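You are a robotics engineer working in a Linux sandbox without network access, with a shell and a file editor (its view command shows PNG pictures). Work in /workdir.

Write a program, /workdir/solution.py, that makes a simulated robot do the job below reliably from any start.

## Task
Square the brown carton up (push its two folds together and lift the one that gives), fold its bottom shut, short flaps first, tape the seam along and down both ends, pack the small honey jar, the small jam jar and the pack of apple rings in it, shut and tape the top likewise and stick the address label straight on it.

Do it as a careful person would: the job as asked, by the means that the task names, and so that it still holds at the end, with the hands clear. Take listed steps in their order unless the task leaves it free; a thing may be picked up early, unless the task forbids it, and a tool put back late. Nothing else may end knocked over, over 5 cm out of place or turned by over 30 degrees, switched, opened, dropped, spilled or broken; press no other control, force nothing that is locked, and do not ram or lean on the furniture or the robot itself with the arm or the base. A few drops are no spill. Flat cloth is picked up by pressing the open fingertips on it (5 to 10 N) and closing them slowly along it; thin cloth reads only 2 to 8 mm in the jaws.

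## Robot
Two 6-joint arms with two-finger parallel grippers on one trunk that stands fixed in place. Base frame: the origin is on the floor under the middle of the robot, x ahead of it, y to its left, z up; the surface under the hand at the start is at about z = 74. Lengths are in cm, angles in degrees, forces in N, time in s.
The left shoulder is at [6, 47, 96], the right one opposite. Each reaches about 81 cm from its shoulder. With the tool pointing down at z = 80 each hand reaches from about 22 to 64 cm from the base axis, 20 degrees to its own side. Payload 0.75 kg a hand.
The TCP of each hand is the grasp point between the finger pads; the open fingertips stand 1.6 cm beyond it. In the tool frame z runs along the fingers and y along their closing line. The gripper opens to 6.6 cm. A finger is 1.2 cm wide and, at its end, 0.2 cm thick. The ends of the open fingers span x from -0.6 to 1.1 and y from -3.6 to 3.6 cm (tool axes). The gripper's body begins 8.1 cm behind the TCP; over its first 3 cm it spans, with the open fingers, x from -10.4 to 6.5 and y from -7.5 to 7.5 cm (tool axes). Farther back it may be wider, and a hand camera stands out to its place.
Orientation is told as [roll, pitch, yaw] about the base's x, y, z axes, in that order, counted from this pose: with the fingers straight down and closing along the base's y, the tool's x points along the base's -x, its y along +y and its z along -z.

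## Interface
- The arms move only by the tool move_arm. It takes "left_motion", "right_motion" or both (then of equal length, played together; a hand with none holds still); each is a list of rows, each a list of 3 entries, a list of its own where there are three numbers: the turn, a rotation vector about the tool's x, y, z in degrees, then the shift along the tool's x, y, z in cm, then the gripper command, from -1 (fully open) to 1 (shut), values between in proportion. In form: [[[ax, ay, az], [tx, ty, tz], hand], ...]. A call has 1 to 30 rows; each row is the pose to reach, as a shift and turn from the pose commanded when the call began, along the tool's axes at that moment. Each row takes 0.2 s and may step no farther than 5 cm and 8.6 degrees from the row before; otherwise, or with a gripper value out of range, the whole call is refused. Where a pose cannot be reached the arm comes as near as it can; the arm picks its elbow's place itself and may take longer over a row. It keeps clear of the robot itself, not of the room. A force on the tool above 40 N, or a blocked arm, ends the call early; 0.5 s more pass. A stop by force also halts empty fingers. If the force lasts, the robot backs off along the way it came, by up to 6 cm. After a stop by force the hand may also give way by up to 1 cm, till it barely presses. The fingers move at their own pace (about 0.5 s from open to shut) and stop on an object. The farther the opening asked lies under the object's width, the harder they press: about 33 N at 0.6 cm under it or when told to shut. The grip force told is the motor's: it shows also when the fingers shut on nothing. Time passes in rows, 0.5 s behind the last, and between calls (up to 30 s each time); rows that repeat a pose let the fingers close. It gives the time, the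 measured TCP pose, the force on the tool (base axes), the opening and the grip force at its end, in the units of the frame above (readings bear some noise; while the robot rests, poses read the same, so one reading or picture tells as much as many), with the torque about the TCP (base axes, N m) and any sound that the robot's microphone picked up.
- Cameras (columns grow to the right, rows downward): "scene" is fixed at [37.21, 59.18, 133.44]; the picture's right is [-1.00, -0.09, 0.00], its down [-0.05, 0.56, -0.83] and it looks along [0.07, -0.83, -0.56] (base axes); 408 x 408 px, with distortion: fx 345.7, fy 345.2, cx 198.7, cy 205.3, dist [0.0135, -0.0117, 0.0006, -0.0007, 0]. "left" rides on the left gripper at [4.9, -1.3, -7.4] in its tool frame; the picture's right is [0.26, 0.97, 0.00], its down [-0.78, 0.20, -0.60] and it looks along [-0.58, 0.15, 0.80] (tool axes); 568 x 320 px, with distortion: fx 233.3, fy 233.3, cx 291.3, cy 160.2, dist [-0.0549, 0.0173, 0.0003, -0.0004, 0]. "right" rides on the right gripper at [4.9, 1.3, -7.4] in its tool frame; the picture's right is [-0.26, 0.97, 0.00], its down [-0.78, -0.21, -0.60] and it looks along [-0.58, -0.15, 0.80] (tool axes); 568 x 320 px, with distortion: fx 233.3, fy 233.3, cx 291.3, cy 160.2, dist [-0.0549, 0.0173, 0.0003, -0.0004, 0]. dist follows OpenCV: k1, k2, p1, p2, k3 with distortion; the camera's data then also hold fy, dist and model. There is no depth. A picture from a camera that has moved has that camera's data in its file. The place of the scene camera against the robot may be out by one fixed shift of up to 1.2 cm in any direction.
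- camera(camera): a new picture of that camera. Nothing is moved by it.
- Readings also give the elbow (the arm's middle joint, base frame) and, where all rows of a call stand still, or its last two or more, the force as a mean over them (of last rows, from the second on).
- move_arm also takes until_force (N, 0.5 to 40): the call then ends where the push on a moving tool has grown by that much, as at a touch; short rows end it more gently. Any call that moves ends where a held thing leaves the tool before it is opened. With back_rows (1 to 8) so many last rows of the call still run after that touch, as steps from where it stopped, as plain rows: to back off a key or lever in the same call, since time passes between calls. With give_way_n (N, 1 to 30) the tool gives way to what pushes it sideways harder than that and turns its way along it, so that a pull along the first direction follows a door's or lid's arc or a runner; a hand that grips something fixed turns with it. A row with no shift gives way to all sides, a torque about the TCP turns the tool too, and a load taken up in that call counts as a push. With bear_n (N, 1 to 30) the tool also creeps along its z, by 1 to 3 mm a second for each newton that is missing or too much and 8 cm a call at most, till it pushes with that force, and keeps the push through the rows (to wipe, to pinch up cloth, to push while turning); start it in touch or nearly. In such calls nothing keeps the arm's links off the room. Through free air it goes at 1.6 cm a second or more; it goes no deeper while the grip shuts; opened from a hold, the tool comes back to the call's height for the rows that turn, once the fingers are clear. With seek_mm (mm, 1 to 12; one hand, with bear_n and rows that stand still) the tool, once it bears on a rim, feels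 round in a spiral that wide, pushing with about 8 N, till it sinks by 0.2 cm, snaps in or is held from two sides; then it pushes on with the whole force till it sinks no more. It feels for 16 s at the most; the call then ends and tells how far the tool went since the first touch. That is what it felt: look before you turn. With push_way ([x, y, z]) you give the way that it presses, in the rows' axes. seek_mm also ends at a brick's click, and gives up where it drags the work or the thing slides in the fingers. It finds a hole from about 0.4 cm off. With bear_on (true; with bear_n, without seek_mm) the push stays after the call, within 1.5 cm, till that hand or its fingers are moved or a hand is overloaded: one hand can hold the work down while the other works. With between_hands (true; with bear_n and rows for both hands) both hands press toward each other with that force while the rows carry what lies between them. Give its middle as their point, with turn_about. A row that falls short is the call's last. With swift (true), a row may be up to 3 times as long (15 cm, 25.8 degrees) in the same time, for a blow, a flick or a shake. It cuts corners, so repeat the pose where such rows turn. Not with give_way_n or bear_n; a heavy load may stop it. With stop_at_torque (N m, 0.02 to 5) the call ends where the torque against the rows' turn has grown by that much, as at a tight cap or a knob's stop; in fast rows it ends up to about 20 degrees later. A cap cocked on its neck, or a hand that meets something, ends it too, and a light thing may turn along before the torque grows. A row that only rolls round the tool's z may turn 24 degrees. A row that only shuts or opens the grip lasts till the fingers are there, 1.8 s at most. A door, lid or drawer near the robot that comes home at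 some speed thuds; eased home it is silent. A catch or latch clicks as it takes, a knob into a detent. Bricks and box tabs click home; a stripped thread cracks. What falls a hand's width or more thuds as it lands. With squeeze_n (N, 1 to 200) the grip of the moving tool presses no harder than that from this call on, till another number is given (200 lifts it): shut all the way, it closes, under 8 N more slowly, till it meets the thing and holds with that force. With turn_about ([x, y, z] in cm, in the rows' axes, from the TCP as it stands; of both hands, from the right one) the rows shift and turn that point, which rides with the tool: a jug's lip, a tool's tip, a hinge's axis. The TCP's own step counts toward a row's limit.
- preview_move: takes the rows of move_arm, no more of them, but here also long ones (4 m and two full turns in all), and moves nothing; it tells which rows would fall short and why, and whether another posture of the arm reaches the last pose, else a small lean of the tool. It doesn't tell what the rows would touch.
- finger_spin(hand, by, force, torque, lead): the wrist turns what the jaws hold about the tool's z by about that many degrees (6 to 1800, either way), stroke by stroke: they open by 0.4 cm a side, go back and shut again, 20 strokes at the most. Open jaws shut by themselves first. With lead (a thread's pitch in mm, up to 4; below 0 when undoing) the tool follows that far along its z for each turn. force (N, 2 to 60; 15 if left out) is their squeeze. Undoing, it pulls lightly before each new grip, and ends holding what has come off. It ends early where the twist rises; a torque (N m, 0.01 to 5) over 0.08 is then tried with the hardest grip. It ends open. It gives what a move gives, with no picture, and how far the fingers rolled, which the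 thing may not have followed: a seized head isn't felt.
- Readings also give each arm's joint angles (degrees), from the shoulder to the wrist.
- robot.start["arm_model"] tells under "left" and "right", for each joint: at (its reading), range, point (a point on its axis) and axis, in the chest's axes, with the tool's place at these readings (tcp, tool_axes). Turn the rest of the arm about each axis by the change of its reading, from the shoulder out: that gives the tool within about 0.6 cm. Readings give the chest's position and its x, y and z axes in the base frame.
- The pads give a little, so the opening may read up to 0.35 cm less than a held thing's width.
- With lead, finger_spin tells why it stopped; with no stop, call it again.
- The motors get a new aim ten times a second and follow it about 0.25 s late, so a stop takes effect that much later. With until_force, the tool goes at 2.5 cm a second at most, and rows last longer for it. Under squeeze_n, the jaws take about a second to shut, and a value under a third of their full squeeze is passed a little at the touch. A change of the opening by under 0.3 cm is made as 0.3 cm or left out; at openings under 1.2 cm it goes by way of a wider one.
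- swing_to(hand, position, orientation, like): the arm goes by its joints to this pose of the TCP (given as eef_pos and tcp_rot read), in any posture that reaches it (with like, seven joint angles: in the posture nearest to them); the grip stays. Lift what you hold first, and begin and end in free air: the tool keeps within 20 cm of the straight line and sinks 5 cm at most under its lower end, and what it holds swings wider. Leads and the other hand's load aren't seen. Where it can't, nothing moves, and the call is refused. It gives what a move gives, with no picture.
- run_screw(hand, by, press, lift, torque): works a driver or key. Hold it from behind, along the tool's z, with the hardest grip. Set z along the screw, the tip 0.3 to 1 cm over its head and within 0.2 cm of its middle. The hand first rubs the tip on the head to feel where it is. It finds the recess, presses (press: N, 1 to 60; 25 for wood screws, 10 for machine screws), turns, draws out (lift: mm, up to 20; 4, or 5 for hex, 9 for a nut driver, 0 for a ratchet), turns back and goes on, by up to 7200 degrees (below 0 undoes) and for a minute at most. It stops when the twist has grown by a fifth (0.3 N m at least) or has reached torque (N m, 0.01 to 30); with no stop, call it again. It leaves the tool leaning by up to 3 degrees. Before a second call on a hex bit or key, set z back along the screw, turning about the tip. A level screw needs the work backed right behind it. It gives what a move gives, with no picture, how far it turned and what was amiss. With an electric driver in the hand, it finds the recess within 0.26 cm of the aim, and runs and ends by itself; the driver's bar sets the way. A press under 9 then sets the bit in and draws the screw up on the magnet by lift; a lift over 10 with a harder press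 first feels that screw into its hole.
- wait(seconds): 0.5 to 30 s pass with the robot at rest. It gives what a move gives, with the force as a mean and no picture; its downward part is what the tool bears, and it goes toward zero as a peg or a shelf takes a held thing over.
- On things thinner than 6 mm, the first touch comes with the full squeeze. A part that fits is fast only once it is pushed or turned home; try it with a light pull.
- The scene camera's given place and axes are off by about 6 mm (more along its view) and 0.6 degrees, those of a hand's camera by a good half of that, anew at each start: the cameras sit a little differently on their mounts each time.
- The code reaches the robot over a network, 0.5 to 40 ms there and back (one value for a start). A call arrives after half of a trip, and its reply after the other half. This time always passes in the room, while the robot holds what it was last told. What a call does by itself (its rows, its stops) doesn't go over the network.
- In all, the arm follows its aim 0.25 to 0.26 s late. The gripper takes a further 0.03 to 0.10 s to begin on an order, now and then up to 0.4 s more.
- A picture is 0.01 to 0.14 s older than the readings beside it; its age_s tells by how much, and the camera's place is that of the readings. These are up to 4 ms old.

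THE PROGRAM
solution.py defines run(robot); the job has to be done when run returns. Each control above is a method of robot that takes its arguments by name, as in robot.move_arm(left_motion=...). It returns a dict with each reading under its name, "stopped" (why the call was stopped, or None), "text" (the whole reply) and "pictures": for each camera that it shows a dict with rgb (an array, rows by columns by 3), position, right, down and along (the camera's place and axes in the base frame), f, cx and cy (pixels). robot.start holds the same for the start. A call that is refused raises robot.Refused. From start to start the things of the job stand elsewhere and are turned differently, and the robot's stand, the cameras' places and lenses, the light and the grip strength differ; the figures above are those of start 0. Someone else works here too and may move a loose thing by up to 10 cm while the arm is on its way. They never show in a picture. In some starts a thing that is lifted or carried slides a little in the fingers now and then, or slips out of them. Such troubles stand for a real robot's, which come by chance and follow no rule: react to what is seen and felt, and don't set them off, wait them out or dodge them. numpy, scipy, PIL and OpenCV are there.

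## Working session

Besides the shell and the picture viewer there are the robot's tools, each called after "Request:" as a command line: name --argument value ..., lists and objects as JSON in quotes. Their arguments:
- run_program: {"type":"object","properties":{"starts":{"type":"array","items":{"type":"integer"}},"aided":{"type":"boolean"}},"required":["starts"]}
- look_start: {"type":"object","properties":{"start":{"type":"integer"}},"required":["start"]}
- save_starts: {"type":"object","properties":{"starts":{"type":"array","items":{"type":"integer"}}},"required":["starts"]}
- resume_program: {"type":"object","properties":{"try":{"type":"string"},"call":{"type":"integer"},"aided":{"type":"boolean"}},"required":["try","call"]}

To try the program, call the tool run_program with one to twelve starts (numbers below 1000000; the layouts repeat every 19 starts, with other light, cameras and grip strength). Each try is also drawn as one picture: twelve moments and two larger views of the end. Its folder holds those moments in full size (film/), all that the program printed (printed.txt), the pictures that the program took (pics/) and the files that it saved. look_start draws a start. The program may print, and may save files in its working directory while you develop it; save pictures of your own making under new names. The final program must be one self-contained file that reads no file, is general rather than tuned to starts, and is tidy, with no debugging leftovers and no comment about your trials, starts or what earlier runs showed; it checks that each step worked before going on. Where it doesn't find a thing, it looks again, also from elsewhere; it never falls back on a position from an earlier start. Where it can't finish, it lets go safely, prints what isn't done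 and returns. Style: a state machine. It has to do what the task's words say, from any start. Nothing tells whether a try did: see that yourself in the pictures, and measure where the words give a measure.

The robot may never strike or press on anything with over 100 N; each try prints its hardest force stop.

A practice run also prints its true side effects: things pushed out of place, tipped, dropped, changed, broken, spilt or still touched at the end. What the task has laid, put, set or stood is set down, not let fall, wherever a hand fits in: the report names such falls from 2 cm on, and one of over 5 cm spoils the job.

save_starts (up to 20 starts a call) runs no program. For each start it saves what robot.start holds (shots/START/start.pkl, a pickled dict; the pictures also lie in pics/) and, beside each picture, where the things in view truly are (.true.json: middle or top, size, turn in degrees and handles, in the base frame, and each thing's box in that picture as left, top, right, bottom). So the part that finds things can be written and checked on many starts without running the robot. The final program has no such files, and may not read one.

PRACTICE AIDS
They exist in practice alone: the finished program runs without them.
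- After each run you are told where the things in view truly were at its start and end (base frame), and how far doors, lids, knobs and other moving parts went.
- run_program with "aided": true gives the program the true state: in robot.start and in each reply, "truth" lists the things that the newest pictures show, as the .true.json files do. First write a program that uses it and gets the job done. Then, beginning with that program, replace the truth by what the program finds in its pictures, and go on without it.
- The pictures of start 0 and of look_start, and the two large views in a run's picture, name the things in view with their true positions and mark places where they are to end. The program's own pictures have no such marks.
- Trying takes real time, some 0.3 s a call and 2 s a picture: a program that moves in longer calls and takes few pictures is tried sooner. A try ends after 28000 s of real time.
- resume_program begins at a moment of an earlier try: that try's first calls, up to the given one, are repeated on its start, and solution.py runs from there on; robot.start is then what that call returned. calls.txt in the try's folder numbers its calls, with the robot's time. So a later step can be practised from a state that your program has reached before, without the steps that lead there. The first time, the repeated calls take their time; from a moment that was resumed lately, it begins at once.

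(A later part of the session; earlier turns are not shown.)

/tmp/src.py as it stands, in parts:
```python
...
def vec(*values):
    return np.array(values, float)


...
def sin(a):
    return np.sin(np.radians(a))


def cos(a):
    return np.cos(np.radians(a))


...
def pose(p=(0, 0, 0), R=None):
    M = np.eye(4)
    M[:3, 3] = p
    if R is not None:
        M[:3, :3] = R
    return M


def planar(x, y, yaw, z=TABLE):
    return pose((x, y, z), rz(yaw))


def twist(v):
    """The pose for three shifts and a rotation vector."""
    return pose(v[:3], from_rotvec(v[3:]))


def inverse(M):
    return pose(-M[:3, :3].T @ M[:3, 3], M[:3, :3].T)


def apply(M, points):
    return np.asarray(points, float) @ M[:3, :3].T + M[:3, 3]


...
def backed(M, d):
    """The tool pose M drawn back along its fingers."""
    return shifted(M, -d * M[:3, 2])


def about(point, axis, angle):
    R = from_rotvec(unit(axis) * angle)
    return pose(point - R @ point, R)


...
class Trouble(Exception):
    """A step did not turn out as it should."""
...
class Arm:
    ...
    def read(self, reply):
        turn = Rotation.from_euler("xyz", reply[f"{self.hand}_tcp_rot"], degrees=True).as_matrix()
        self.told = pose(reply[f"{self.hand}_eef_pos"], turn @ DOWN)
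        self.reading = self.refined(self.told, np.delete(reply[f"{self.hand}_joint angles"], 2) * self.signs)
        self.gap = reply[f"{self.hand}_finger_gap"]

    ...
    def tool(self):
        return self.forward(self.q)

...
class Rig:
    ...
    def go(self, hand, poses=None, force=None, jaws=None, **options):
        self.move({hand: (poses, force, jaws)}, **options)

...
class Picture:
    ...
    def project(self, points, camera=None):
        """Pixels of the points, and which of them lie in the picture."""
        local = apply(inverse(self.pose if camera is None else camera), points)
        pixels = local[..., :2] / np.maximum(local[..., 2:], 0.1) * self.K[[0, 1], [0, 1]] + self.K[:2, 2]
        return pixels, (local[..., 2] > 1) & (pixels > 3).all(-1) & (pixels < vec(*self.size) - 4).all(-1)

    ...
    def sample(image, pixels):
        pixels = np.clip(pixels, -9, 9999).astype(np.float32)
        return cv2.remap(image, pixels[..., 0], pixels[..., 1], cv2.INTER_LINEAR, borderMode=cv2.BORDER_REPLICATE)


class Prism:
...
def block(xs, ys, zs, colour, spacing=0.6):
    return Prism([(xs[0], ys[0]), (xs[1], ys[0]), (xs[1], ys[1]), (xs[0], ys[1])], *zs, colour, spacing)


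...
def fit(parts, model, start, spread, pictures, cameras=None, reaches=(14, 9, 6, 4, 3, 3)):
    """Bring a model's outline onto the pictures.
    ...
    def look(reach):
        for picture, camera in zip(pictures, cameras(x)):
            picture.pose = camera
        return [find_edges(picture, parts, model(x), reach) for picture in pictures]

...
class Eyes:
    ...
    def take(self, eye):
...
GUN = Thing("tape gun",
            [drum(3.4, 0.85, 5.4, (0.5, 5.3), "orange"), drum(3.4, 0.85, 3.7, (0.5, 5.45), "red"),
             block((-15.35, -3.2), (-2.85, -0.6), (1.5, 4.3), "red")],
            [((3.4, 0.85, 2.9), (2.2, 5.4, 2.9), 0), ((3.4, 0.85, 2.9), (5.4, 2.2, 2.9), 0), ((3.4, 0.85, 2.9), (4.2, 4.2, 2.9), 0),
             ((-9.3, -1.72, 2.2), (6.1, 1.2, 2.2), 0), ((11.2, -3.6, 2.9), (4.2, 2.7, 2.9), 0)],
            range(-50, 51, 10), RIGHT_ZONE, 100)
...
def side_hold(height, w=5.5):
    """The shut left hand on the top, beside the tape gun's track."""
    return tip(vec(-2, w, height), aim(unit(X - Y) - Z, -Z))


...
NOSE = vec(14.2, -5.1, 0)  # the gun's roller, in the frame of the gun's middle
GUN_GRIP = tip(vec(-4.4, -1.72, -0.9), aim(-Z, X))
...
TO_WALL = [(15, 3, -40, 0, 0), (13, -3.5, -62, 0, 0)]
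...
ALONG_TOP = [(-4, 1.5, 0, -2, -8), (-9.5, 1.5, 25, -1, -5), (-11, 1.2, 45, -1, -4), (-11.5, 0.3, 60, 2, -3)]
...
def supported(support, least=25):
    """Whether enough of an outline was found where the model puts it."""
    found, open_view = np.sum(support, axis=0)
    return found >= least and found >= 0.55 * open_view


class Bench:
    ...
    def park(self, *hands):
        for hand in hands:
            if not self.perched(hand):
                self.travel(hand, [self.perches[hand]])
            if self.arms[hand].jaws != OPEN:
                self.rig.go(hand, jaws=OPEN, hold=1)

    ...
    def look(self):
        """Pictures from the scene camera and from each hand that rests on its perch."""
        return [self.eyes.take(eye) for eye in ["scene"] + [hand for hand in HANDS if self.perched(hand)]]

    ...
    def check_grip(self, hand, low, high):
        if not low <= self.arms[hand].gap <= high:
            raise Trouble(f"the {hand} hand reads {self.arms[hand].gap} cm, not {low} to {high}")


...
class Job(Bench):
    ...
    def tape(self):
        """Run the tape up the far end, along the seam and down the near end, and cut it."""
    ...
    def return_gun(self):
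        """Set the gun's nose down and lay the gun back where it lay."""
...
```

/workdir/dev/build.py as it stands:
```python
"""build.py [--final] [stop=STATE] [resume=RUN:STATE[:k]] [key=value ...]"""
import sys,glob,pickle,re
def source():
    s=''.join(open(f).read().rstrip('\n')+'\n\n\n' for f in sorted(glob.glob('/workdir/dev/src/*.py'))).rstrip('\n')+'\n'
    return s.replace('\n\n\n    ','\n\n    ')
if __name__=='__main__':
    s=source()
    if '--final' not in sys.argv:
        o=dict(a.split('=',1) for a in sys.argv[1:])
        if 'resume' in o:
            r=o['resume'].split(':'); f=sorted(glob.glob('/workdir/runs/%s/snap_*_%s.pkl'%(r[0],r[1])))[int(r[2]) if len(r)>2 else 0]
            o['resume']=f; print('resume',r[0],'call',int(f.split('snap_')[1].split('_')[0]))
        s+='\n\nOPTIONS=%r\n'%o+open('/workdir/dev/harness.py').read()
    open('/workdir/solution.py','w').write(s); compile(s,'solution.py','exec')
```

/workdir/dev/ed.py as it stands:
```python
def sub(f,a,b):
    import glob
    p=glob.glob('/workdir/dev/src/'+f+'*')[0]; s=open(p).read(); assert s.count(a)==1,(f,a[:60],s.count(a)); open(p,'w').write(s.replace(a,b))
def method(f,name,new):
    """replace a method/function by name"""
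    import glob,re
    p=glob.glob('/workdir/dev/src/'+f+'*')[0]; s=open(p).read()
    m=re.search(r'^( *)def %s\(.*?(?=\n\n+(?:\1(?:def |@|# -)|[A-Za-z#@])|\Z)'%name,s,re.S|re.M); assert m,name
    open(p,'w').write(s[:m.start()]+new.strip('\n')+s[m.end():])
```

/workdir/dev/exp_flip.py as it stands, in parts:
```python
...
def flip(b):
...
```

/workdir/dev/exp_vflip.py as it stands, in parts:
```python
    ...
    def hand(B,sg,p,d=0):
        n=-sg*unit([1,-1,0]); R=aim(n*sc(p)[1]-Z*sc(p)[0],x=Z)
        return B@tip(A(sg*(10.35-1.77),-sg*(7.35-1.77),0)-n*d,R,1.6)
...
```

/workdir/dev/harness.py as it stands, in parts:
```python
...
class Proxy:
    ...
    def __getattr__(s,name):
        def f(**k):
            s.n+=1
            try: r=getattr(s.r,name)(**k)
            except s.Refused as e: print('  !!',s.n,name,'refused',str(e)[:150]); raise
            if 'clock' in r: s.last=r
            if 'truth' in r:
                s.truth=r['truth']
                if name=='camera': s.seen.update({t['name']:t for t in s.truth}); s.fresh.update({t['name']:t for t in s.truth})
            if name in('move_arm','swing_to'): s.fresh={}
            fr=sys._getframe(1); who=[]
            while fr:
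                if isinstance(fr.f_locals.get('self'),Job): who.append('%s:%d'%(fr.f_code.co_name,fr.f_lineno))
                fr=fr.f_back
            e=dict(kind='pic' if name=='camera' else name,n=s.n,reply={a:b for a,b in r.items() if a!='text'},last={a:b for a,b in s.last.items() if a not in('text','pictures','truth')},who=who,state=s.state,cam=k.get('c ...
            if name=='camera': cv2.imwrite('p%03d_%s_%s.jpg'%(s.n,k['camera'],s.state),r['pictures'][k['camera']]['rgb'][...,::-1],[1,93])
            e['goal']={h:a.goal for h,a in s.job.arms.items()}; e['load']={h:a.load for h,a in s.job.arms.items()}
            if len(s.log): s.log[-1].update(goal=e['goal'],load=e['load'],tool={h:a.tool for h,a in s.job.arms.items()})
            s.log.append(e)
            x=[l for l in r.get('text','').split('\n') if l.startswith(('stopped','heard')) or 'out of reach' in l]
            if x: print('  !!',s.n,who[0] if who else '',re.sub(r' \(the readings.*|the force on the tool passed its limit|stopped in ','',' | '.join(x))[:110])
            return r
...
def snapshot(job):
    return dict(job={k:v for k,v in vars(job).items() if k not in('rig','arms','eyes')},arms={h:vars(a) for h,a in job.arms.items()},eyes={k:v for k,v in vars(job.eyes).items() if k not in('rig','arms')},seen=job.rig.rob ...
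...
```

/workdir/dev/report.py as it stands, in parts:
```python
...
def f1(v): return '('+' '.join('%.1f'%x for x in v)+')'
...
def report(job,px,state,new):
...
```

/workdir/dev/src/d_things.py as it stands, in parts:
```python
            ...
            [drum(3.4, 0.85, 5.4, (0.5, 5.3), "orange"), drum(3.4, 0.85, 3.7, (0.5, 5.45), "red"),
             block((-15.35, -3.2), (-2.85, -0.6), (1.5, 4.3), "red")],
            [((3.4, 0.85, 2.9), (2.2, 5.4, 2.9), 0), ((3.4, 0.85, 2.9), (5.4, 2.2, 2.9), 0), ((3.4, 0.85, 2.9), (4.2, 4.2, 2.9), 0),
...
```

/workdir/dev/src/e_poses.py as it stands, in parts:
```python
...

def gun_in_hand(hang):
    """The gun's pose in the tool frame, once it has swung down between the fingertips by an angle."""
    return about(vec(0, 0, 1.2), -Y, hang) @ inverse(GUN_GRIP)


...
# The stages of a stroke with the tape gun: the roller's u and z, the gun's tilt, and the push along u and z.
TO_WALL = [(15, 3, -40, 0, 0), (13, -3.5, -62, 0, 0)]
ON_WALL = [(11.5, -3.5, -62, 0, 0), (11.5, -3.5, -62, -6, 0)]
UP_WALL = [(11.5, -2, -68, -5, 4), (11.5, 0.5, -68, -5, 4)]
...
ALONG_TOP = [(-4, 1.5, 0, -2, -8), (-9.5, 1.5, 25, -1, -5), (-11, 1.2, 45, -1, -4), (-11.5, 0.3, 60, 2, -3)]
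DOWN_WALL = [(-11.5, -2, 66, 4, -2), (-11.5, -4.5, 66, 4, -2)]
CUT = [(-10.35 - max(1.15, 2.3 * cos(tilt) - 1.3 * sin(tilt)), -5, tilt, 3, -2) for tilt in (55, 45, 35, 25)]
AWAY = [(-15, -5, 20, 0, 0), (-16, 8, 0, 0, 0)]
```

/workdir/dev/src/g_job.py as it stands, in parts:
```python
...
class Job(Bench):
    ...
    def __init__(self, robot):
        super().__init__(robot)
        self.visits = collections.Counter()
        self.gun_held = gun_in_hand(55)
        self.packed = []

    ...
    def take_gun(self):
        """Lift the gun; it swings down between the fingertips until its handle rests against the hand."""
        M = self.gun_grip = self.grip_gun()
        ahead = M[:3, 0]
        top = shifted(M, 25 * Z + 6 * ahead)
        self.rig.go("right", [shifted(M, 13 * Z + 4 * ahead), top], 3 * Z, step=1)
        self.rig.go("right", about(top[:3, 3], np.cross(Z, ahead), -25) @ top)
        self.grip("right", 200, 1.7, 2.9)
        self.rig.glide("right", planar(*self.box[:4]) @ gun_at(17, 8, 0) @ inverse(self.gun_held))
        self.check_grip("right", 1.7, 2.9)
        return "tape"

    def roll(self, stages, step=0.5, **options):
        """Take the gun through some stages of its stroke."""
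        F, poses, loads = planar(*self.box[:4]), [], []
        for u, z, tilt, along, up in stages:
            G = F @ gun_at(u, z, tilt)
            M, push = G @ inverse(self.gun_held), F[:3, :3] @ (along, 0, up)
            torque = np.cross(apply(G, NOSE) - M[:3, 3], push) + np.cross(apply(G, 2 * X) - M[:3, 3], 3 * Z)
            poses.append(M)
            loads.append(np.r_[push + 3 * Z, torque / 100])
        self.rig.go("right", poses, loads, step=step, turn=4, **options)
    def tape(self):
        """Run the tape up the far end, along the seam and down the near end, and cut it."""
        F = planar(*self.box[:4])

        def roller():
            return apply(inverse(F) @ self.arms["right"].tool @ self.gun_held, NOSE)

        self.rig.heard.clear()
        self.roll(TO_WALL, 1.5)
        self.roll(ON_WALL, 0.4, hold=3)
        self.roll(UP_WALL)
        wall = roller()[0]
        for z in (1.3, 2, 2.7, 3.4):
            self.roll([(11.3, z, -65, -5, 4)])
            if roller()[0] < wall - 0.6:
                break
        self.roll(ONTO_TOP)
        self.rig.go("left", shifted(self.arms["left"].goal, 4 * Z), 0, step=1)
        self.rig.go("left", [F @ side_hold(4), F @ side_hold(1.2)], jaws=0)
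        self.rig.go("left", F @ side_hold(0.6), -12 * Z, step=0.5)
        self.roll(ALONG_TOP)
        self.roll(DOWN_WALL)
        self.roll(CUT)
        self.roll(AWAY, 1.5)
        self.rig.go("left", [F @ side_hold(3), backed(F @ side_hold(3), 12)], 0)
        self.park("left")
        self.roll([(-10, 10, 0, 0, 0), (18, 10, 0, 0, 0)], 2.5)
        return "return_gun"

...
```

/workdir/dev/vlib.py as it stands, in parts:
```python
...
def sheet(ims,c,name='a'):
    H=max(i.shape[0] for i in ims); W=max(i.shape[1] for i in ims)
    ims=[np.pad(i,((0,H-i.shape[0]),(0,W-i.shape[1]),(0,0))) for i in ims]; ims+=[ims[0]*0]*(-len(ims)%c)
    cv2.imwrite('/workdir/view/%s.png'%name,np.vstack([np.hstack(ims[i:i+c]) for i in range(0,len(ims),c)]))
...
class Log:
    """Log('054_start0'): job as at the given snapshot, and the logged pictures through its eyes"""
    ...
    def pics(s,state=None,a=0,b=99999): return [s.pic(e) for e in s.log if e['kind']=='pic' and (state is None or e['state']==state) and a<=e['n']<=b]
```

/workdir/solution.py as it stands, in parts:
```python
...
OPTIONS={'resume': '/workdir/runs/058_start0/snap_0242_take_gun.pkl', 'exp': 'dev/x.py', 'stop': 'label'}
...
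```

```bash
cd /workdir; python3 - <<'E'
exec(open('/workdir/dev/ed.py').read())
sub('d','block((-15.35, -3.2), (-2.85, -0.6), (1.5, 4.3), "red")','block((-15.35, -2.6), (-2.77, -0.67), (1.4, 4.4), "red")')
sub('e','''def gun_in_hand(hang):
    """The gun's pose in the tool frame, once it has swung down between the fingertips by an angle."""
    return about(vec(0, 0, 1.2), -Y, hang) @ inverse(GUN_GRIP)''','''HANGING = vec(55, 0, 0, 0, 0)


def gun_in_hand(seat):
    """The gun's pose in the tool frame, from the angle by which it has swung down between the fingertips,
    how far it has slid along and across its handle, and its two small turns."""
    hang, along, across, roll, turn = seat
    return about(vec(0, 0, 1.2), -Y, hang) @ inverse(GUN_GRIP) @ twist(vec(along, 0, across, roll, 0, turn))''')
sub('g','self.gun_held = gun_in_hand(55)','self.gun_held = gun_in_hand(HANGING)')
sub('g','''        self.check_grip("right", 1.7, 2.9)
        return "tape"
''','''        self.check_grip("right", 1.7, 2.9)
        return "tape"

    def see_gun(self):
        """Renew how the gun sits in the hand."""
        pictures, M = [self.eyes.take("scene"), self.eyes.take("right")], self.arms["right"].tool
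        seat, _, support = fit(GUN.parts, lambda seat: [M @ gun_in_hand(seat) @ pose(-2.9 * Z)] * len(GUN.parts), HANGING,
                               (8, 1.5, 0.3, 1, 1.5), pictures, reaches=(40, 25, 16, 10, 8, 6))
        if not supported(support[-1:]):
            raise Trouble("the tape gun does not hang as it should")
        self.gun_held = gun_in_hand(seat)
''')
sub('g','''        self.rig.heard.clear()
''','''        self.rig.heard.clear()
        self.roll(TO_WALL[:1], 1.5)
        self.see_gun()
''')
E
python3 dev/build.py resume=061_start0:hand_over:1 stop=label
```

```text
resume 061_start0 call 407
```

Request:
resume_program --try "061_start0" --call 407 --aided true

```text
start 0: the program ran to its end; ended at 695 s after 77 calls; force stops 1, the hardest at 61 N; side effects: none; picture: runs/062_start0/film.png
truly, at the start (base frame, cm): brown carton middle [49.7, -12.4, 74.2], turned -120.0 degrees; small honey jar middle [46.4, 12.6, 78.2], turned -84.0 degrees; brown carton inside top [46.1, -10.3, 81.3], turned -120.0 degrees; small jam jar middle [39.1, 11.8, 78.2], turned -84.0 degrees; pack of apple rings middle [31.8, 11.1, 78.3], turned -84.0 degrees; address label middle [58.0, 11.1, 81.5], turned -87.0 degrees; brown carton back bottom flap middle [35.5, -20.3, 75.1], turned to 0.0 degrees (shut 90.0, open 0.0); brown carton front bottom flap middle [42.5, -8.2, 74.2], turned to 0.0 degrees (shut 90.0, open 0.0); brown carton back wall middle [42.8, -24.5, 75.1], turned to 178.0 degrees (shut 90.0, open 0.0); brown carton left bottom flap middle [44.3, -5.8, 74.8], turned to 0.0 degrees (shut 90.0, open 0.0); farm goods board middle [39.1, 11.8, 74.4], turned -84.0 degrees; brown carton left wall middle [51.2,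 -9.8, 74.8], turned to 2.0 degrees (shut 90.0, open 0.0); brown carton back top flap middle [50.0, -28.7, 75.1], turned to 0.0 degrees (shut 90.0, open 0.0); brown carton front top flap middle [57.0, -16.6, 74.2], turned to 0.0 degrees (shut 90.0, open 0.0); brown carton left top flap middle [58.2, -13.8, 74.8], turned to 0.0 degrees (shut 90.0, open 0.0)
truly, at the end (base frame, cm): brown carton middle [44.6, -11.8, 79.0], turned -40.0 degrees; small honey jar middle [31.0, 3.1, 77.4], turned 19.0 degrees; brown carton inside top [39.9, -17.3, 74.8], turned -40.0 degrees; small jam jar middle [36.3, 0.7, 76.5], turned 65.0 degrees; pack of apple rings middle [31.8, 11.1, 78.3], turned -84.0 degrees; address label middle [58.0, 11.1, 81.5], turned -87.0 degrees; brown carton right top flap middle [47.7, -23.9, 87.0], turned to -0.0 degrees (shut 90.0, open 0.0); brown carton back top flap middle [35.3, -22.8, 87.4], turned to 0.2 degrees (shut 90.0, open 0.0); red tape gun middle [43.9, -47.8, 76.9], turned 7.0 degrees; brown carton right wall middle [47.7, -23.9, 79.0], turned to 89.6 degrees (shut 90.0, open 0.0); brown carton back wall middle [35.3, -22.8, 79.0], turned to 90.4 degrees (shut 90.0, open 0.0); brown carton front top flap middle [44.6, -11.8, 87.4], turned to -1.0 degrees (shut 90.0, open 0.0); brown carton right bottom flap middle [45.0, -21.6, 74.6], turned to 89.8 degrees (shut 90.0, open 0.0); brown carton left top flap middle [32.1, -10.7, 87.0], turned to -0.3 degrees (shut 90.0, open 0.0); brown carton back bottom flap middle [37.6, -20.1, 74.2], turned to 90.2 degrees (shut 90.0, open 0.0); brown carton front bottom flap middle [42.2, -14.5, 74.2], turned to 90.2 degrees (shut 90.0, open 0.0)
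truly, parts that move: brown carton back bottom flap turns from 90 (shut) to 0 (open) degrees: 0 at the start, 0 to 90.4 on the way, 90.2 at the end; brown carton front bottom flap turns from 90 (shut) to 0 (open) degrees: 0 at the start, 0 to 90.3 on the way, 90.2 at the end; brown carton back wall turns from 90 (shut) to 0 (open) degrees: 178 at the start, 90.1 to 178 on the way, 90.4 at the end; brown carton left bottom flap turns from 90 (shut) to 0 (open) degrees: 0 at the start, 0 to 90 on the way, 89.8 at the end; brown carton left wall turns from 90 (shut) to 0 (open) degrees: 2 at the start, 2 to 89.9 on the way, 89.6 at the end; brown carton back top flap turns from 90 (shut) to 0 (open) degrees: 0 at the start, -1.2 to 2.1 on the way, 0.2 at the end; brown carton front top flap turns from 90 (shut) to 0 (open) degrees: 0 at the start, -1 to 1.1 on the way, -1 at the end; brown carton left top flap turns from 90 (shut) to 0 (open) degrees: 0 at the start, -0.3 to 9.7 on the way, -0.3 at the end
422 hand_over>choose_good
422 choose_good>put_in
 true(40.5 -16.8 -39.9)(90 -1 -0 0 -0) err(-0.1 -0.0 0.1)(0 1 0 1 -0) CRASH 484 put_in Trouble('not found: jam jar') [('step', 1231), ('put_in', 1684), ('pick', 1622), ('close_look', 1190), ('find_things', 1182)]
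```

```bash
cd /workdir; sed -n '380,440p' runs/062_start0/calls.txt | cut -c1-150 | awk 'NR%3==1'; wc -l runs/061_start0/calls.txt; sed -n '404,410p' runs/061_start0/calls.txt; cat runs/062_start0/printed.txt | head
```

```text
380 571.1 s move_arm
383 575.1 s move_arm
386 577.6 s camera
389 579.7 s wait
392 582.9 s swing_to
395 585.0 s wait
398 588.9 s move_arm
401 596.8 s move_arm
404 602.4 s move_arm
407 605.8 s move_arm
410 608.6 s camera
413 611.7 s move_arm
416 621.0 s move_arm
419 625.3 s move_arm
422 629.1 s swing_to
425 630.2 s camera
428 633.0 s swing_to
431 635.8 s camera
434 637.0 s camera
437 640.3 s camera
440 645.7 s wait
432 runs/061_start0/calls.txt
404 602.4 s move_arm
405 603.6 s swing_to
406 604.8 s swing_to
407 605.8 s move_arm
408 607.2 s swing_to
409 608.6 s swing_to
410 608.6 s camera
422 hand_over>choose_good
422 choose_good>put_in
 true(40.5 -16.8 -39.9)(90 -1 -0 0 -0) err(-0.1 -0.0 0.1)(0 1 0 1 -0) CRASH 484 put_in Trouble('not found: jam jar') [('step', 1231), ('put_in', 1684), ('pick', 1622), ('close_look', 1190), ('find_things', 1182)]
```

View /workdir/runs/062_start0/film.png

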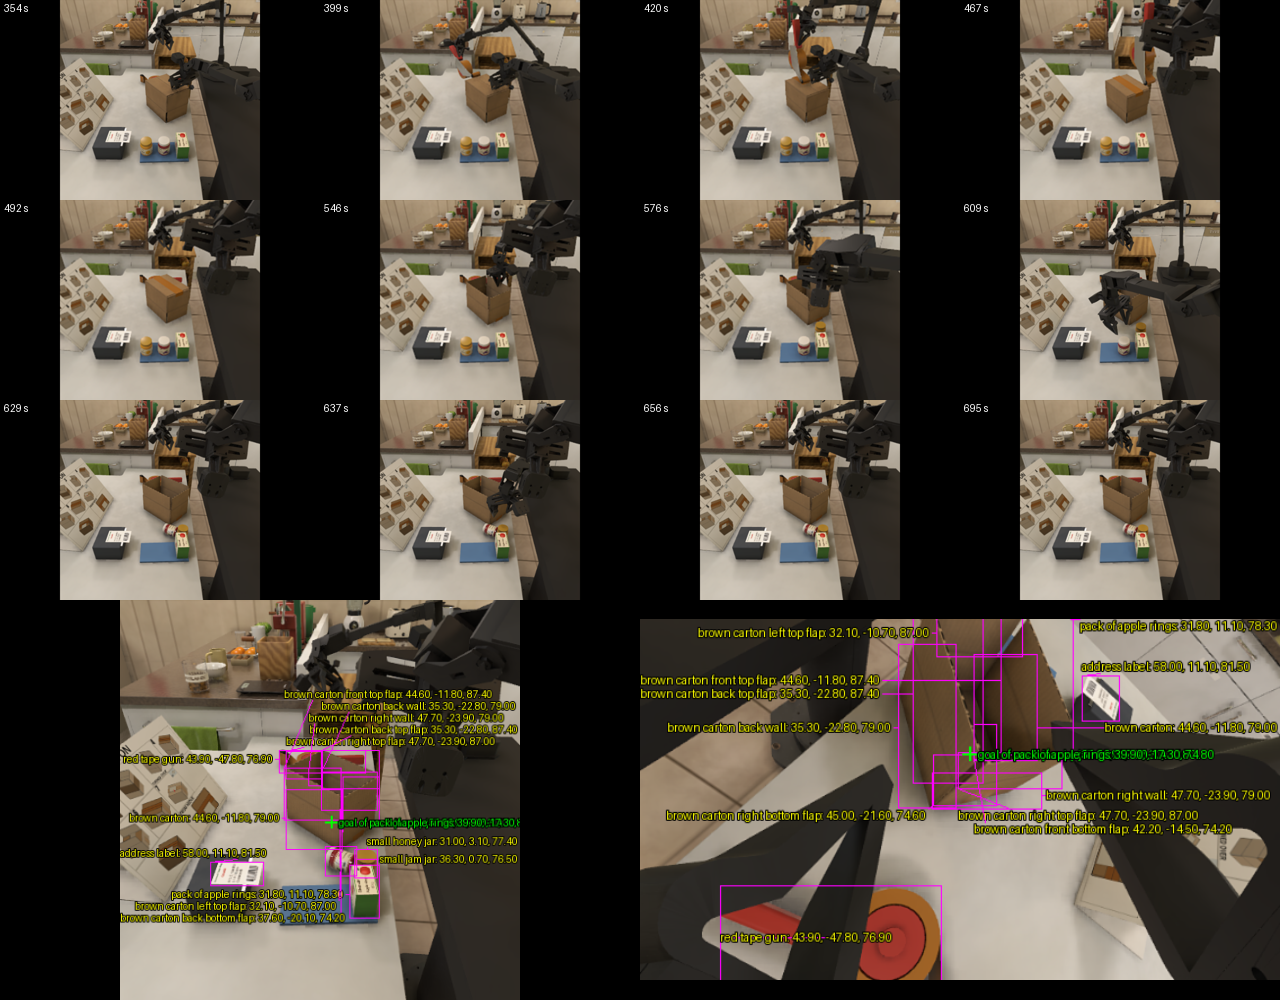

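```bash
cd /workdir
cat > /tmp/a.py <<'E'
exec(open('/workdir/dev/vlib.py').read())
lg=Log('061_start0','turn_over'); job=lg.job
ims=[]
for p in lg.pics(None,326,332)+lg.pics(None,351,355)[:1]+lg.pics(None,366,370)[:1]+lg.pics(None,370,370):
    px,_=p.project(vec(40,-18,83)); x,y=px.astype(int); x=np.clip(x,70,p.size[0]-70); y=np.clip(y,70,p.size[1]-70)
    ims.append(cv2.resize(p.rgb[y-70:y+70,x-70:x+70,::-1].astype('uint8'),None,fx=3,fy=3,interpolation=cv2.INTER_CUBIC))
sheet(ims,3)
E
python3 /tmp/a.py
```

```text
(no output)
```

View /workdir/view/a.png

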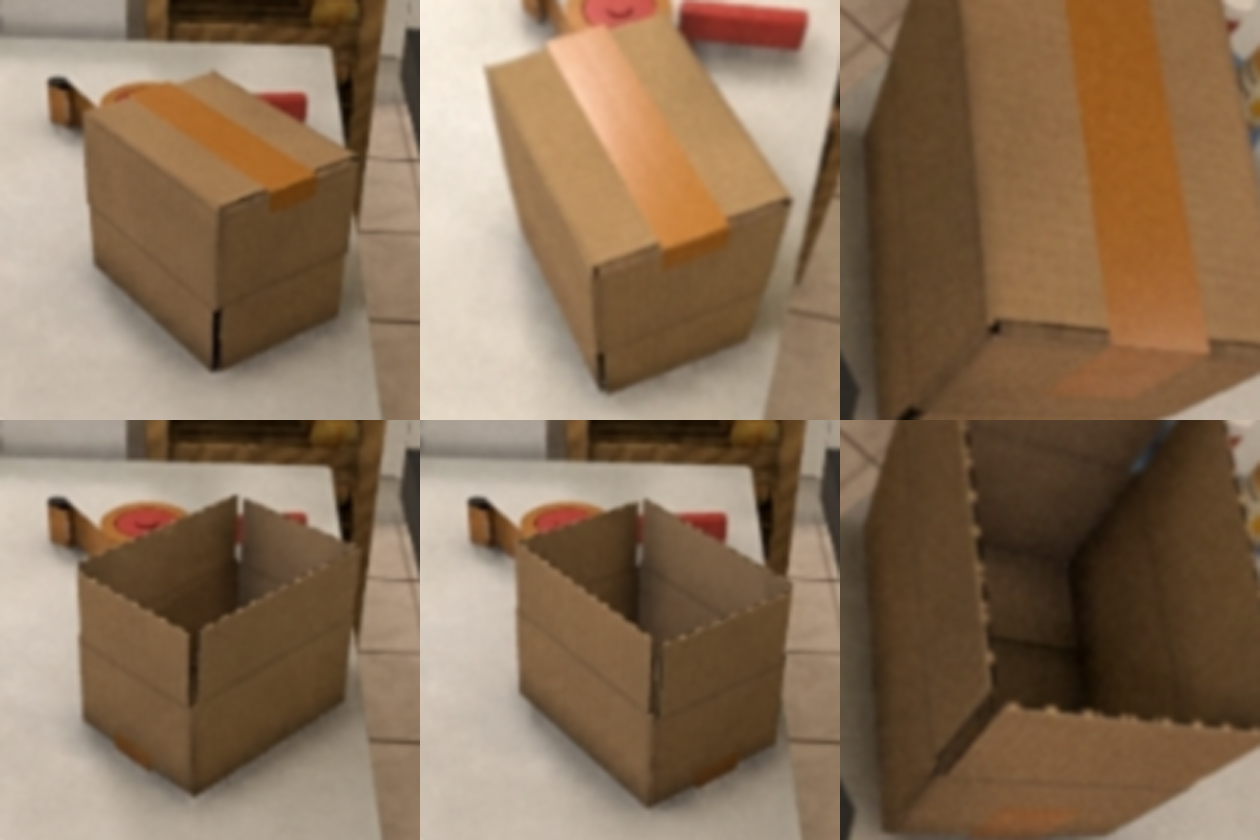

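```bash
cd /workdir; cat >> dev/vlib.py <<'E'
def unrolled(p,F,k=12):
    """picture of far wall, top and near wall laid out flat; ticks each cm"""
    s,w=np.meshgrid(np.arange(-20,20,1/k),np.arange(8,-8,-1/k)); u=np.clip(s,-10.35,10.35); z=.35-(abs(s)-abs(u))
    px,seen=p.project(apply(F,np.stack([u,w,z],-1))); im=p.sample(p.rgb,px)[...,::-1]*seen[...,None]
    eye=apply(inverse(F),p.pose[:3,3]); im[(s>10.35)&(eye[0]<12)|(s<-10.35)&(eye[0]>-12)]=0
    im=np.clip(255*(im/255)**.8,0,255).astype('uint8')
    for c in range(10):
        for sg in(1,-1): x=int((sg*(10.35+c)+20)*k); im[:(14 if c%5==0 else 6),x]=255
    im[8*k,::8]=255
    return im
E
cat > /tmp/a.py <<'E'
exec(open('/workdir/dev/vlib.py').read())
lg=Log('061_start0','turn_over'); job=lg.job
ims=[unrolled(p,planar(*job.box[:4])) for p in lg.pics(None,326,332)]
sheet(ims,3)
E
python3 /tmp/a.py; ls view | head -30
```

```text
a.png
b.png
layouts.png
```

View /workdir/view/a.png

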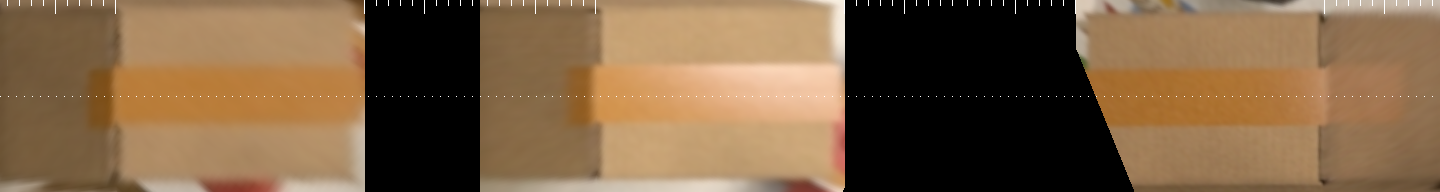

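```bash
cd /workdir; python3 - <<'E'
exec(open('/workdir/dev/ed.py').read())
sub('e','''DOWN_WALL = [(-11.5, -2, 66, 4, -2), (-11.5, -4.5, 66, 4, -2)]
CUT = [(-10.35 - max(1.15, 2.3 * cos(tilt) - 1.3 * sin(tilt)), -5, tilt, 3, -2) for tilt in (55, 45, 35, 25)]
AWAY = [(-15, -5, 20, 0, 0), (-16, 8, 0, 0, 0)]''','''DOWN_WALL = [(-11.5, -2, 66, 4, -2), (-11.5, -7.3, 66, 4, -2)]
CUT = [(u, -7.3, tilt, 3, -2) for u, tilt in ((-11.5, 55), (-11.5, 45), (-12.2, 35), (-14, 25), (-15.5, 15))]
AWAY = [(-17, -5, 15, 0, 0), (-16, 8, 0, 0, 0)]''')
sub('e','TO_WALL = [(15, 3, -40, 0, 0), (13, -3.5, -62, 0, 0)]\nON_WALL = [(11.5, -3.5, -62, 0, 0), (11.5, -3.5, -62, -6, 0)]','TO_WALL = [(15, 3, -40, 0, 0), (13, -3, -62, 0, 0)]\nON_WALL = [(11.5, -3, -62, 0, 0), (11.5, -3, -62, -6, 0)]')
E
cat >> dev/report.py <<'E'
def unrolled(p,F,k=12):
    s,w=np.meshgrid(np.arange(-20,20,1/k),np.arange(8,-8,-1/k)); u=np.clip(s,-10.35,10.35); z=.35-(abs(s)-abs(u))
    px,seen=p.project(apply(F,np.stack([u,w,z],-1))); im=p.sample(p.rgb,px)[...,::-1]*seen[...,None]
    eye=apply(inverse(F),p.pose[:3,3]); im[(s>10.35)&(eye[0]<12)|(s<-10.35)&(eye[0]>-12)]=0
    im=np.clip(255*(im/255)**.8,0,255).astype('uint8')
    for c in range(10):
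        for sg in(1,-1): x=int((sg*(10.35+c)+20)*k); im[:(14 if c%5==0 else 6),x]=255
    im[8*k,::8]=255
    return im
def gun_err(job,px):
    t=px.seen['red tape gun']; M=job.arms['right'].tool; G=M@job.gun_held
    return 'centre%s handle%s'%(f1(apply(inverse(G)@job.dev_T,t['centre'])),f1(apply(inverse(G)@job.dev_T,t['handles'][0])))
E
cat > dev/x.py <<'E'
def experiment(job,px):
    job.gun_held=gun_in_hand(HANGING)
    roll=job.roll
    def r(st,*a,**k):
        if st is not CUT: return roll(st,*a,**k)
        for s in st:
            roll([s],*a,**k); job.eyes.take('scene'); print(px.n,s[:3],f1(apply(inverse(planar(*job.box[:4]))@job.arms['right'].tool@job.gun_held,NOSE)),gun_err(job,px))
    job.roll=r
    job.tape(); del job.roll
    job.return_gun()
    cv2.imwrite('/workdir/view/a.png',np.hstack([unrolled(p,planar(*job.box[:4])) for p in job.look()]))
E
python3 dev/build.py resume=061_start0:tape exp=dev/x.py stop=label
```

```text
resume 061_start0 call 258
```

Request:
resume_program --try "061_start0" --call 258 --aided true

```text
start 0: the program ran to its end; ended at 489 s after 53 calls; force stops 0; side effects: none; picture: runs/063_start0/film.png
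truly, at the start (base frame, cm): brown carton middle [49.7, -12.4, 74.2], turned -120.0 degrees; small honey jar middle [46.4, 12.6, 78.2], turned -84.0 degrees; brown carton inside top [46.1, -10.3, 81.3], turned -120.0 degrees; small jam jar middle [39.1, 11.8, 78.2], turned -84.0 degrees; pack of apple rings middle [31.8, 11.1, 78.3], turned -84.0 degrees; address label middle [58.0, 11.1, 81.5], turned -87.0 degrees; brown carton back bottom flap middle [35.5, -20.3, 75.1], turned to 0.0 degrees (shut 90.0, open 0.0); brown carton front bottom flap middle [42.5, -8.2, 74.2], turned to 0.0 degrees (shut 90.0, open 0.0); brown carton back wall middle [42.8, -24.5, 75.1], turned to 178.0 degrees (shut 90.0, open 0.0); brown carton left bottom flap middle [44.3, -5.8, 74.8], turned to 0.0 degrees (shut 90.0, open 0.0); farm goods board middle [39.1, 11.8, 74.4], turned -84.0 degrees; brown carton left wall middle [51.2, -9.8, 74.8], turned to 2.0 degrees (shut 90.0, open 0.0); brown carton back top flap middle [50.0, -28.7, 75.1], turned to 0.0 degrees (shut 90.0, open 0.0); brown carton front top flap middle [57.0, -16.6, 74.2], turned to 0.0 degrees (shut 90.0, open 0.0); brown carton left top flap middle [58.2, -13.8, 74.8], turned to 0.0 degrees (shut 90.0, open 0.0)
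truly, at the end (base frame, cm): brown carton middle [33.9, -23.5, 85.9], turned -51.0 degrees; small honey jar middle [46.4, 12.6, 78.2], turned -84.0 degrees; brown carton inside top [39.5, -19.0, 90.1], turned -51.0 degrees; small jam jar middle [39.1, 11.8, 78.2], turned -84.0 degrees; pack of apple rings middle [31.8, 11.1, 78.3], turned -84.0 degrees; address label middle [58.0, 11.1, 81.5], turned -87.0 degrees; brown carton right bottom flap middle [43.6, -24.2, 90.3], turned to 90.0 degrees (shut 90.0, open 0.0); brown carton right wall middle [45.8, -27.0, 85.9], turned to 89.9 degrees (shut 90.0, open 0.0); brown carton front bottom flap middle [36.7, -21.3, 90.7], turned to 90.3 degrees (shut 90.0, open 0.0); brown carton back bottom flap middle [42.3, -16.8, 90.7], turned to 90.3 degrees (shut 90.0, open 0.0); red tape gun middle [44.4, -47.7, 76.9], turned 7.0 degrees; brown carton right top flap middle [45.8, -27.0, 77.9], turned to -0.0 degrees (shut 90.0, open 0.0); brown carton left bottom flap middle [35.4, -13.8, 90.3], turned to 90.0 degrees (shut 90.0, open 0.0); brown carton back wall middle [45.1, -14.5, 85.9], turned to 90.1 degrees (shut 90.0, open 0.0); brown carton front top flap middle [33.9, -23.4, 77.5], turned to 0.9 degrees (shut 90.0, open 0.0); brown carton left wall middle [33.2, -11.0, 85.9], turned to 89.9 degrees (shut 90.0, open 0.0)
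truly, parts that move: brown carton back bottom flap turns from 90 (shut) to 0 (open) degrees: 0 at the start, 0 to 90.4 on the way, 90.3 at the end; brown carton front bottom flap turns from 90 (shut) to 0 (open) degrees: 0 at the start, 0 to 90.3 on the way, 90.3 at the end; brown carton back wall turns from 90 (shut) to 0 (open) degrees: 178 at the start, 90.1 to 178 on the way, 90.1 at the end; brown carton left bottom flap turns from 90 (shut) to 0 (open) degrees: 0 at the start, 0 to 90 on the way, 90 at the end; brown carton left wall turns from 90 (shut) to 0 (open) degrees: 2 at the start, 2 to 89.9 on the way, 89.9 at the end; brown carton back top flap turns from 90 (shut) to 0 (open) degrees: 0 at the start, 0 to 1.5 on the way, 1.5 at the end; brown carton front top flap turns from 90 (shut) to 0 (open) degrees: 0 at the start, 0 to 1.1 on the way, 0.9 at the end; brown carton left top flap turns from 90 (shut) to 0 (open) degrees: 0 at the start, 0 to 0 on the way, 0 at the end
  !! 264 roll:1488 heard: rip
  !! 265 roll:1488 heard: rip
  !! 270 roll:1488 heard: rip
  !! 271 roll:1488 heard: rip, rip, rip, rip
  !! 275 roll:1488 heard: rip, rip, rip
  !! 276 roll:1488 heard: rip, rip
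280 (-11.5, -7.3, 55) (-11.3 -0.4 -8.5) centre(-0.3 0.1 -0.1) handle(-9.6 -1.4 -0.1)
282 (-11.5, -7.3, 45) (-11.4 -0.4 -8.4) centre(-0.3 0.0 -0.1) handle(-9.7 -1.4 0.0)
284 (-12.2, -7.3, 35) (-12.8 -0.4 -7.9) centre(-0.2 0.1 -0.1) handle(-9.7 -1.4 0.0)
286 (-14, -7.3, 25) (-14.2 -0.2 -7.6) centre(-0.3 0.1 -0.1) handle(-9.7 -1.4 -0.0)
288 (-15.5, -7.3, 15) (-15.6 -0.1 -7.1) centre(-0.4 -0.0 -0.1) handle(-9.7 -1.5 -0.1)
  !! 289 roll:1488 heard: snap
```

View /workdir/view/a.png

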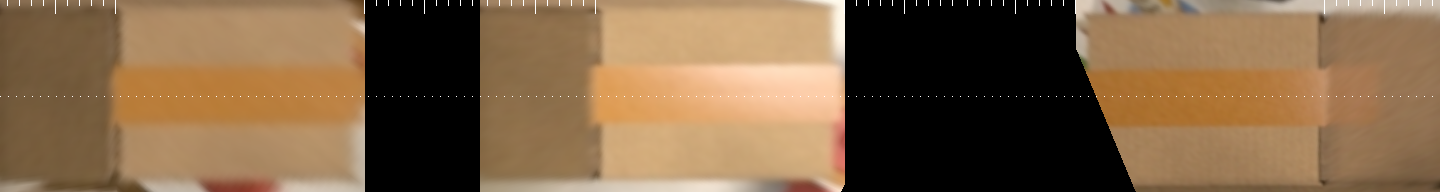

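```bash
cd /workdir
cat > dev/x.py <<'E'
def experiment(job,px):
    F=planar(*job.box[:4])
    def r(s,**k):
        job.rig.heard.clear(); job.roll([s],**k); job.eyes.take('scene'); G=inverse(F)@job.arms['right'].tool@job.gun_held
        print(s,f1(apply(G,NOSE)),gun_err(job,px)[:22],job.rig.heard)
    job.roll(ALONG_TOP[:2])
    for s in [(-10.8,1.4,45,0,-6),(-11.4,.7,60,4,-5),(-11.5,0,70,7,-2)]+[(-11.5,-z,72,7,-1) for z in(1.2,2.4,3.6,4.8,6,7)]+[(-11.5,-7,t,6,0) for t in(60,50,42)]+[(-12.2,-6.5,35,4,0),(-13,-6,28,3,0)]: r(s)
    job.roll(AWAY,1.5)
    job.rig.go("left", [F @ side_hold(3), backed(F @ side_hold(3), 12)], 0); job.park('left')
    job.roll([(-10, 10, 0, 0, 0), (18, 10, 0, 0, 0)], 2.5)
    cv2.imwrite('/workdir/view/a.png',np.hstack([unrolled(p,F) for p in job.look()]))
E
python3 - <<'E'
p='/workdir/dev/harness.py'; s=open(p).read()
s=s.replace("if x: print('  !!'","x=[l for l in x if not('exp' in OPTIONS and l.startswith('heard'))]\n            if x: print('  !!'")
open(p,'w').write(s)
E
python3 - <<'E'
exec(open('/workdir/dev/vlib.py').read())
# snapshot for call 274 of run 063
lg=pickle.load(open('/workdir/runs/063_start0/log.pkl','rb'))
for e in lg[:20]: print(e['n'],e['kind'],e['who'][:2])
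E
```

```text
259 move_arm ['roll:1488', 'tape:1498']
260 pic ['see_gun:1472', 'tape:1499']
261 wait ['see_gun:1472', 'tape:1499']
262 pic ['see_gun:1472', 'tape:1499']
263 move_arm ['roll:1488', 'tape:1500']
264 move_arm ['roll:1488', 'tape:1501']
265 move_arm ['roll:1488', 'tape:1502']
266 move_arm ['roll:1488', 'tape:1505']
267 move_arm ['roll:1488', 'tape:1505']
268 move_arm ['roll:1488', 'tape:1505']
269 move_arm ['roll:1488', 'tape:1505']
270 move_arm ['roll:1488', 'tape:1508']
271 move_arm ['roll:1488', 'tape:1508']
272 move_arm ['tape:1509']
273 move_arm ['tape:1510']
274 move_arm ['tape:1511']
275 move_arm ['roll:1488', 'tape:1512']
276 move_arm ['roll:1488', 'tape:1512']
277 move_arm ['roll:1488', 'tape:1512']
278 move_arm ['roll:1488', 'tape:1513']
```

```bash
cd /workdir; python3 - <<'E'
s=open('/workdir/dev/x.py').read()
s=s.replace("    job.roll(ALONG_TOP[:2])\n","""    class Cut(Exception): pass
    roll=job.roll
    def first(st,*a,**k):
        if st is ALONG_TOP: raise Cut
        roll(st,*a,**k)
    job.roll=first
    try: job.tape()
    except Cut: del job.roll
    job.roll(ALONG_TOP[:2]); pickle.dump(dict(snapshot(job),n=px.n,state='corner',start=px.start,last=px.last),open('snap_%04d_%s.pkl'%(px.n,'corner'),'wb'))
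""")
open('/workdir/dev/x.py','w').write(s)
E
python3 dev/build.py resume=061_start0:tape exp=dev/x.py stop=label
```

```text
resume 061_start0 call 258
```

Request:
resume_program --try "061_start0" --call 258 --aided true

```text
start 0: the program ran to its end; ended at 471 s after 55 calls; force stops 0; side effects: parcel gun is still touched; picture: runs/064_start0/film.png
truly, at the start (base frame, cm): brown carton middle [49.7, -12.4, 74.2], turned -120.0 degrees; small honey jar middle [46.4, 12.6, 78.2], turned -84.0 degrees; brown carton inside top [46.1, -10.3, 81.3], turned -120.0 degrees; small jam jar middle [39.1, 11.8, 78.2], turned -84.0 degrees; pack of apple rings middle [31.8, 11.1, 78.3], turned -84.0 degrees; address label middle [58.0, 11.1, 81.5], turned -87.0 degrees; brown carton back bottom flap middle [35.5, -20.3, 75.1], turned to 0.0 degrees (shut 90.0, open 0.0); brown carton front bottom flap middle [42.5, -8.2, 74.2], turned to 0.0 degrees (shut 90.0, open 0.0); brown carton back wall middle [42.8, -24.5, 75.1], turned to 178.0 degrees (shut 90.0, open 0.0); brown carton left bottom flap middle [44.3, -5.8, 74.8], turned to 0.0 degrees (shut 90.0, open 0.0); farm goods board middle [39.1, 11.8, 74.4], turned -84.0 degrees; brown carton left wall middle [51.2, -9.8, 74.8], turned to 2.0 degrees (shut 90.0, open 0.0); brown carton back top flap middle [50.0, -28.7, 75.1], turned to 0.0 degrees (shut 90.0, open 0.0); brown carton front top flap middle [57.0, -16.6, 74.2], turned to 0.0 degrees (shut 90.0, open 0.0); brown carton left top flap middle [58.2, -13.8, 74.8], turned to 0.0 degrees (shut 90.0, open 0.0)
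truly, at the end (base frame, cm): brown carton middle [34.0, -23.5, 85.9], turned -51.0 degrees; small honey jar middle [46.4, 12.6, 78.2], turned -84.0 degrees; brown carton inside top [39.6, -19.1, 90.1], turned -51.0 degrees; small jam jar middle [39.1, 11.8, 78.2], turned -84.0 degrees; pack of apple rings middle [31.8, 11.1, 78.3], turned -84.0 degrees; address label middle [58.0, 11.1, 81.5], turned -87.0 degrees; red tape gun middle [53.5, -37.5, 114.7], turned 122.0 degrees; brown carton front bottom flap middle [36.8, -21.3, 90.7], turned to 90.3 degrees (shut 90.0, open 0.0); brown carton back bottom flap middle [42.4, -16.8, 90.7], turned to 90.3 degrees (shut 90.0, open 0.0); brown carton left bottom flap middle [35.5, -13.9, 90.3], turned to 90.0 degrees (shut 90.0, open 0.0); brown carton back wall middle [45.2, -14.6, 85.9], turned to 90.1 degrees (shut 90.0, open 0.0); brown carton left wall middle [33.2, -11.1, 85.9], turned to 89.9 degrees (shut 90.0, open 0.0)
truly, parts that move: brown carton back bottom flap turns from 90 (shut) to 0 (open) degrees: 0 at the start, 0 to 90.3 on the way, 90.3 at the end; brown carton front bottom flap turns from 90 (shut) to 0 (open) degrees: 0 at the start, 0 to 90.3 on the way, 90.3 at the end; brown carton back wall turns from 90 (shut) to 0 (open) degrees: 178 at the start, 90.1 to 178 on the way, 90.1 at the end; brown carton left bottom flap turns from 90 (shut) to 0 (open) degrees: 0 at the start, 0 to 90 on the way, 90 at the end; brown carton left wall turns from 90 (shut) to 0 (open) degrees: 2 at the start, 2 to 89.9 on the way, 89.9 at the end; brown carton back top flap turns from 90 (shut) to 0 (open) degrees: 0 at the start, 0 to 1.8 on the way, 1.8 at the end; brown carton front top flap turns from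 90 (shut) to 0 (open) degrees: 0 at the start, 0 to 0 on the way, 0 at the end; brown carton left top flap turns from 90 (shut) to 0 (open) degrees: 0 at the start, 0 to 0 on the way, 0 at the end
(-10.8, 1.4, 45, 0, -6) (-11.5 -0.7 -0.1) centre(-0.3 0.1 -0.1)  []
(-11.4, 0.7, 60, 4, -5) (-11.3 -0.6 -0.7) centre(-0.3 0.1 -0.2)  []
(-11.5, 0, 70, 7, -2) (-11.1 -0.4 -0.7) centre(-0.2 0.1 -0.2)  []
(-11.5, -1.2, 72, 7, -1) (-11.1 -0.3 -1.7) centre(-0.2 0.1 -0.2)  ['rip']
(-11.5, -2.4, 72, 7, -1) (-11.1 -0.3 -3.0) centre(-0.2 -0.0 -0.2) []
(-11.5, -3.6, 72, 7, -1) (-11.1 -0.3 -4.2) centre(-0.2 0.0 -0.2)  []
(-11.5, -4.8, 72, 7, -1) (-11.1 -0.4 -5.5) centre(-0.2 0.1 -0.3)  []
(-11.5, -6, 72, 7, -1) (-11.0 -0.4 -6.5) centre(-0.2 0.1 -0.3)  []
(-11.5, -7, 72, 7, -1) (-11.0 -0.3 -7.6) centre(-0.3 0.0 -0.2)  []
(-11.5, -7, 60, 6, 0) (-10.8 -0.5 -7.9) centre(-0.2 -0.0 -0.2) []
(-11.5, -7, 50, 6, 0) (-10.7 -0.4 -7.8) centre(-0.1 -0.1 -0.1) []
(-11.5, -7, 42, 6, 0) (-11.1 -0.3 -7.3) centre(-0.1 -0.1 -0.2) []
(-12.2, -6.5, 35, 4, 0) (-11.7 -0.2 -6.8) centre(-0.2 -0.2 -0.2) []
(-13, -6, 28, 3, 0) (-12.3 -0.2 -6.4) centre(-0.2 -0.1 -0.1) []
```

View /workdir/view/a.png

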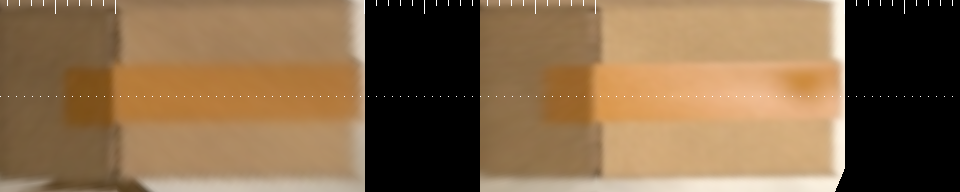

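```bash
cd /workdir; python3 - <<'E'
exec(open('/workdir/dev/vlib.py').read())
import glob
fs=sorted(glob.glob('/workdir/runs/064_start0/p*_scene_exp.jpg'))[1:]
ims=[cv2.resize(cv2.imread(f)[130:280,190:340],None,fx=2.4,fy=2.4,interpolation=cv2.INTER_CUBIC) for f in fs]
ims=[(255*(i/255)**.7).astype('uint8') for i in ims]
sheet([ims[i] for i in (0,2,3,5,8,10,12,13)],4,'b')
E
```

```text
(no output)
```

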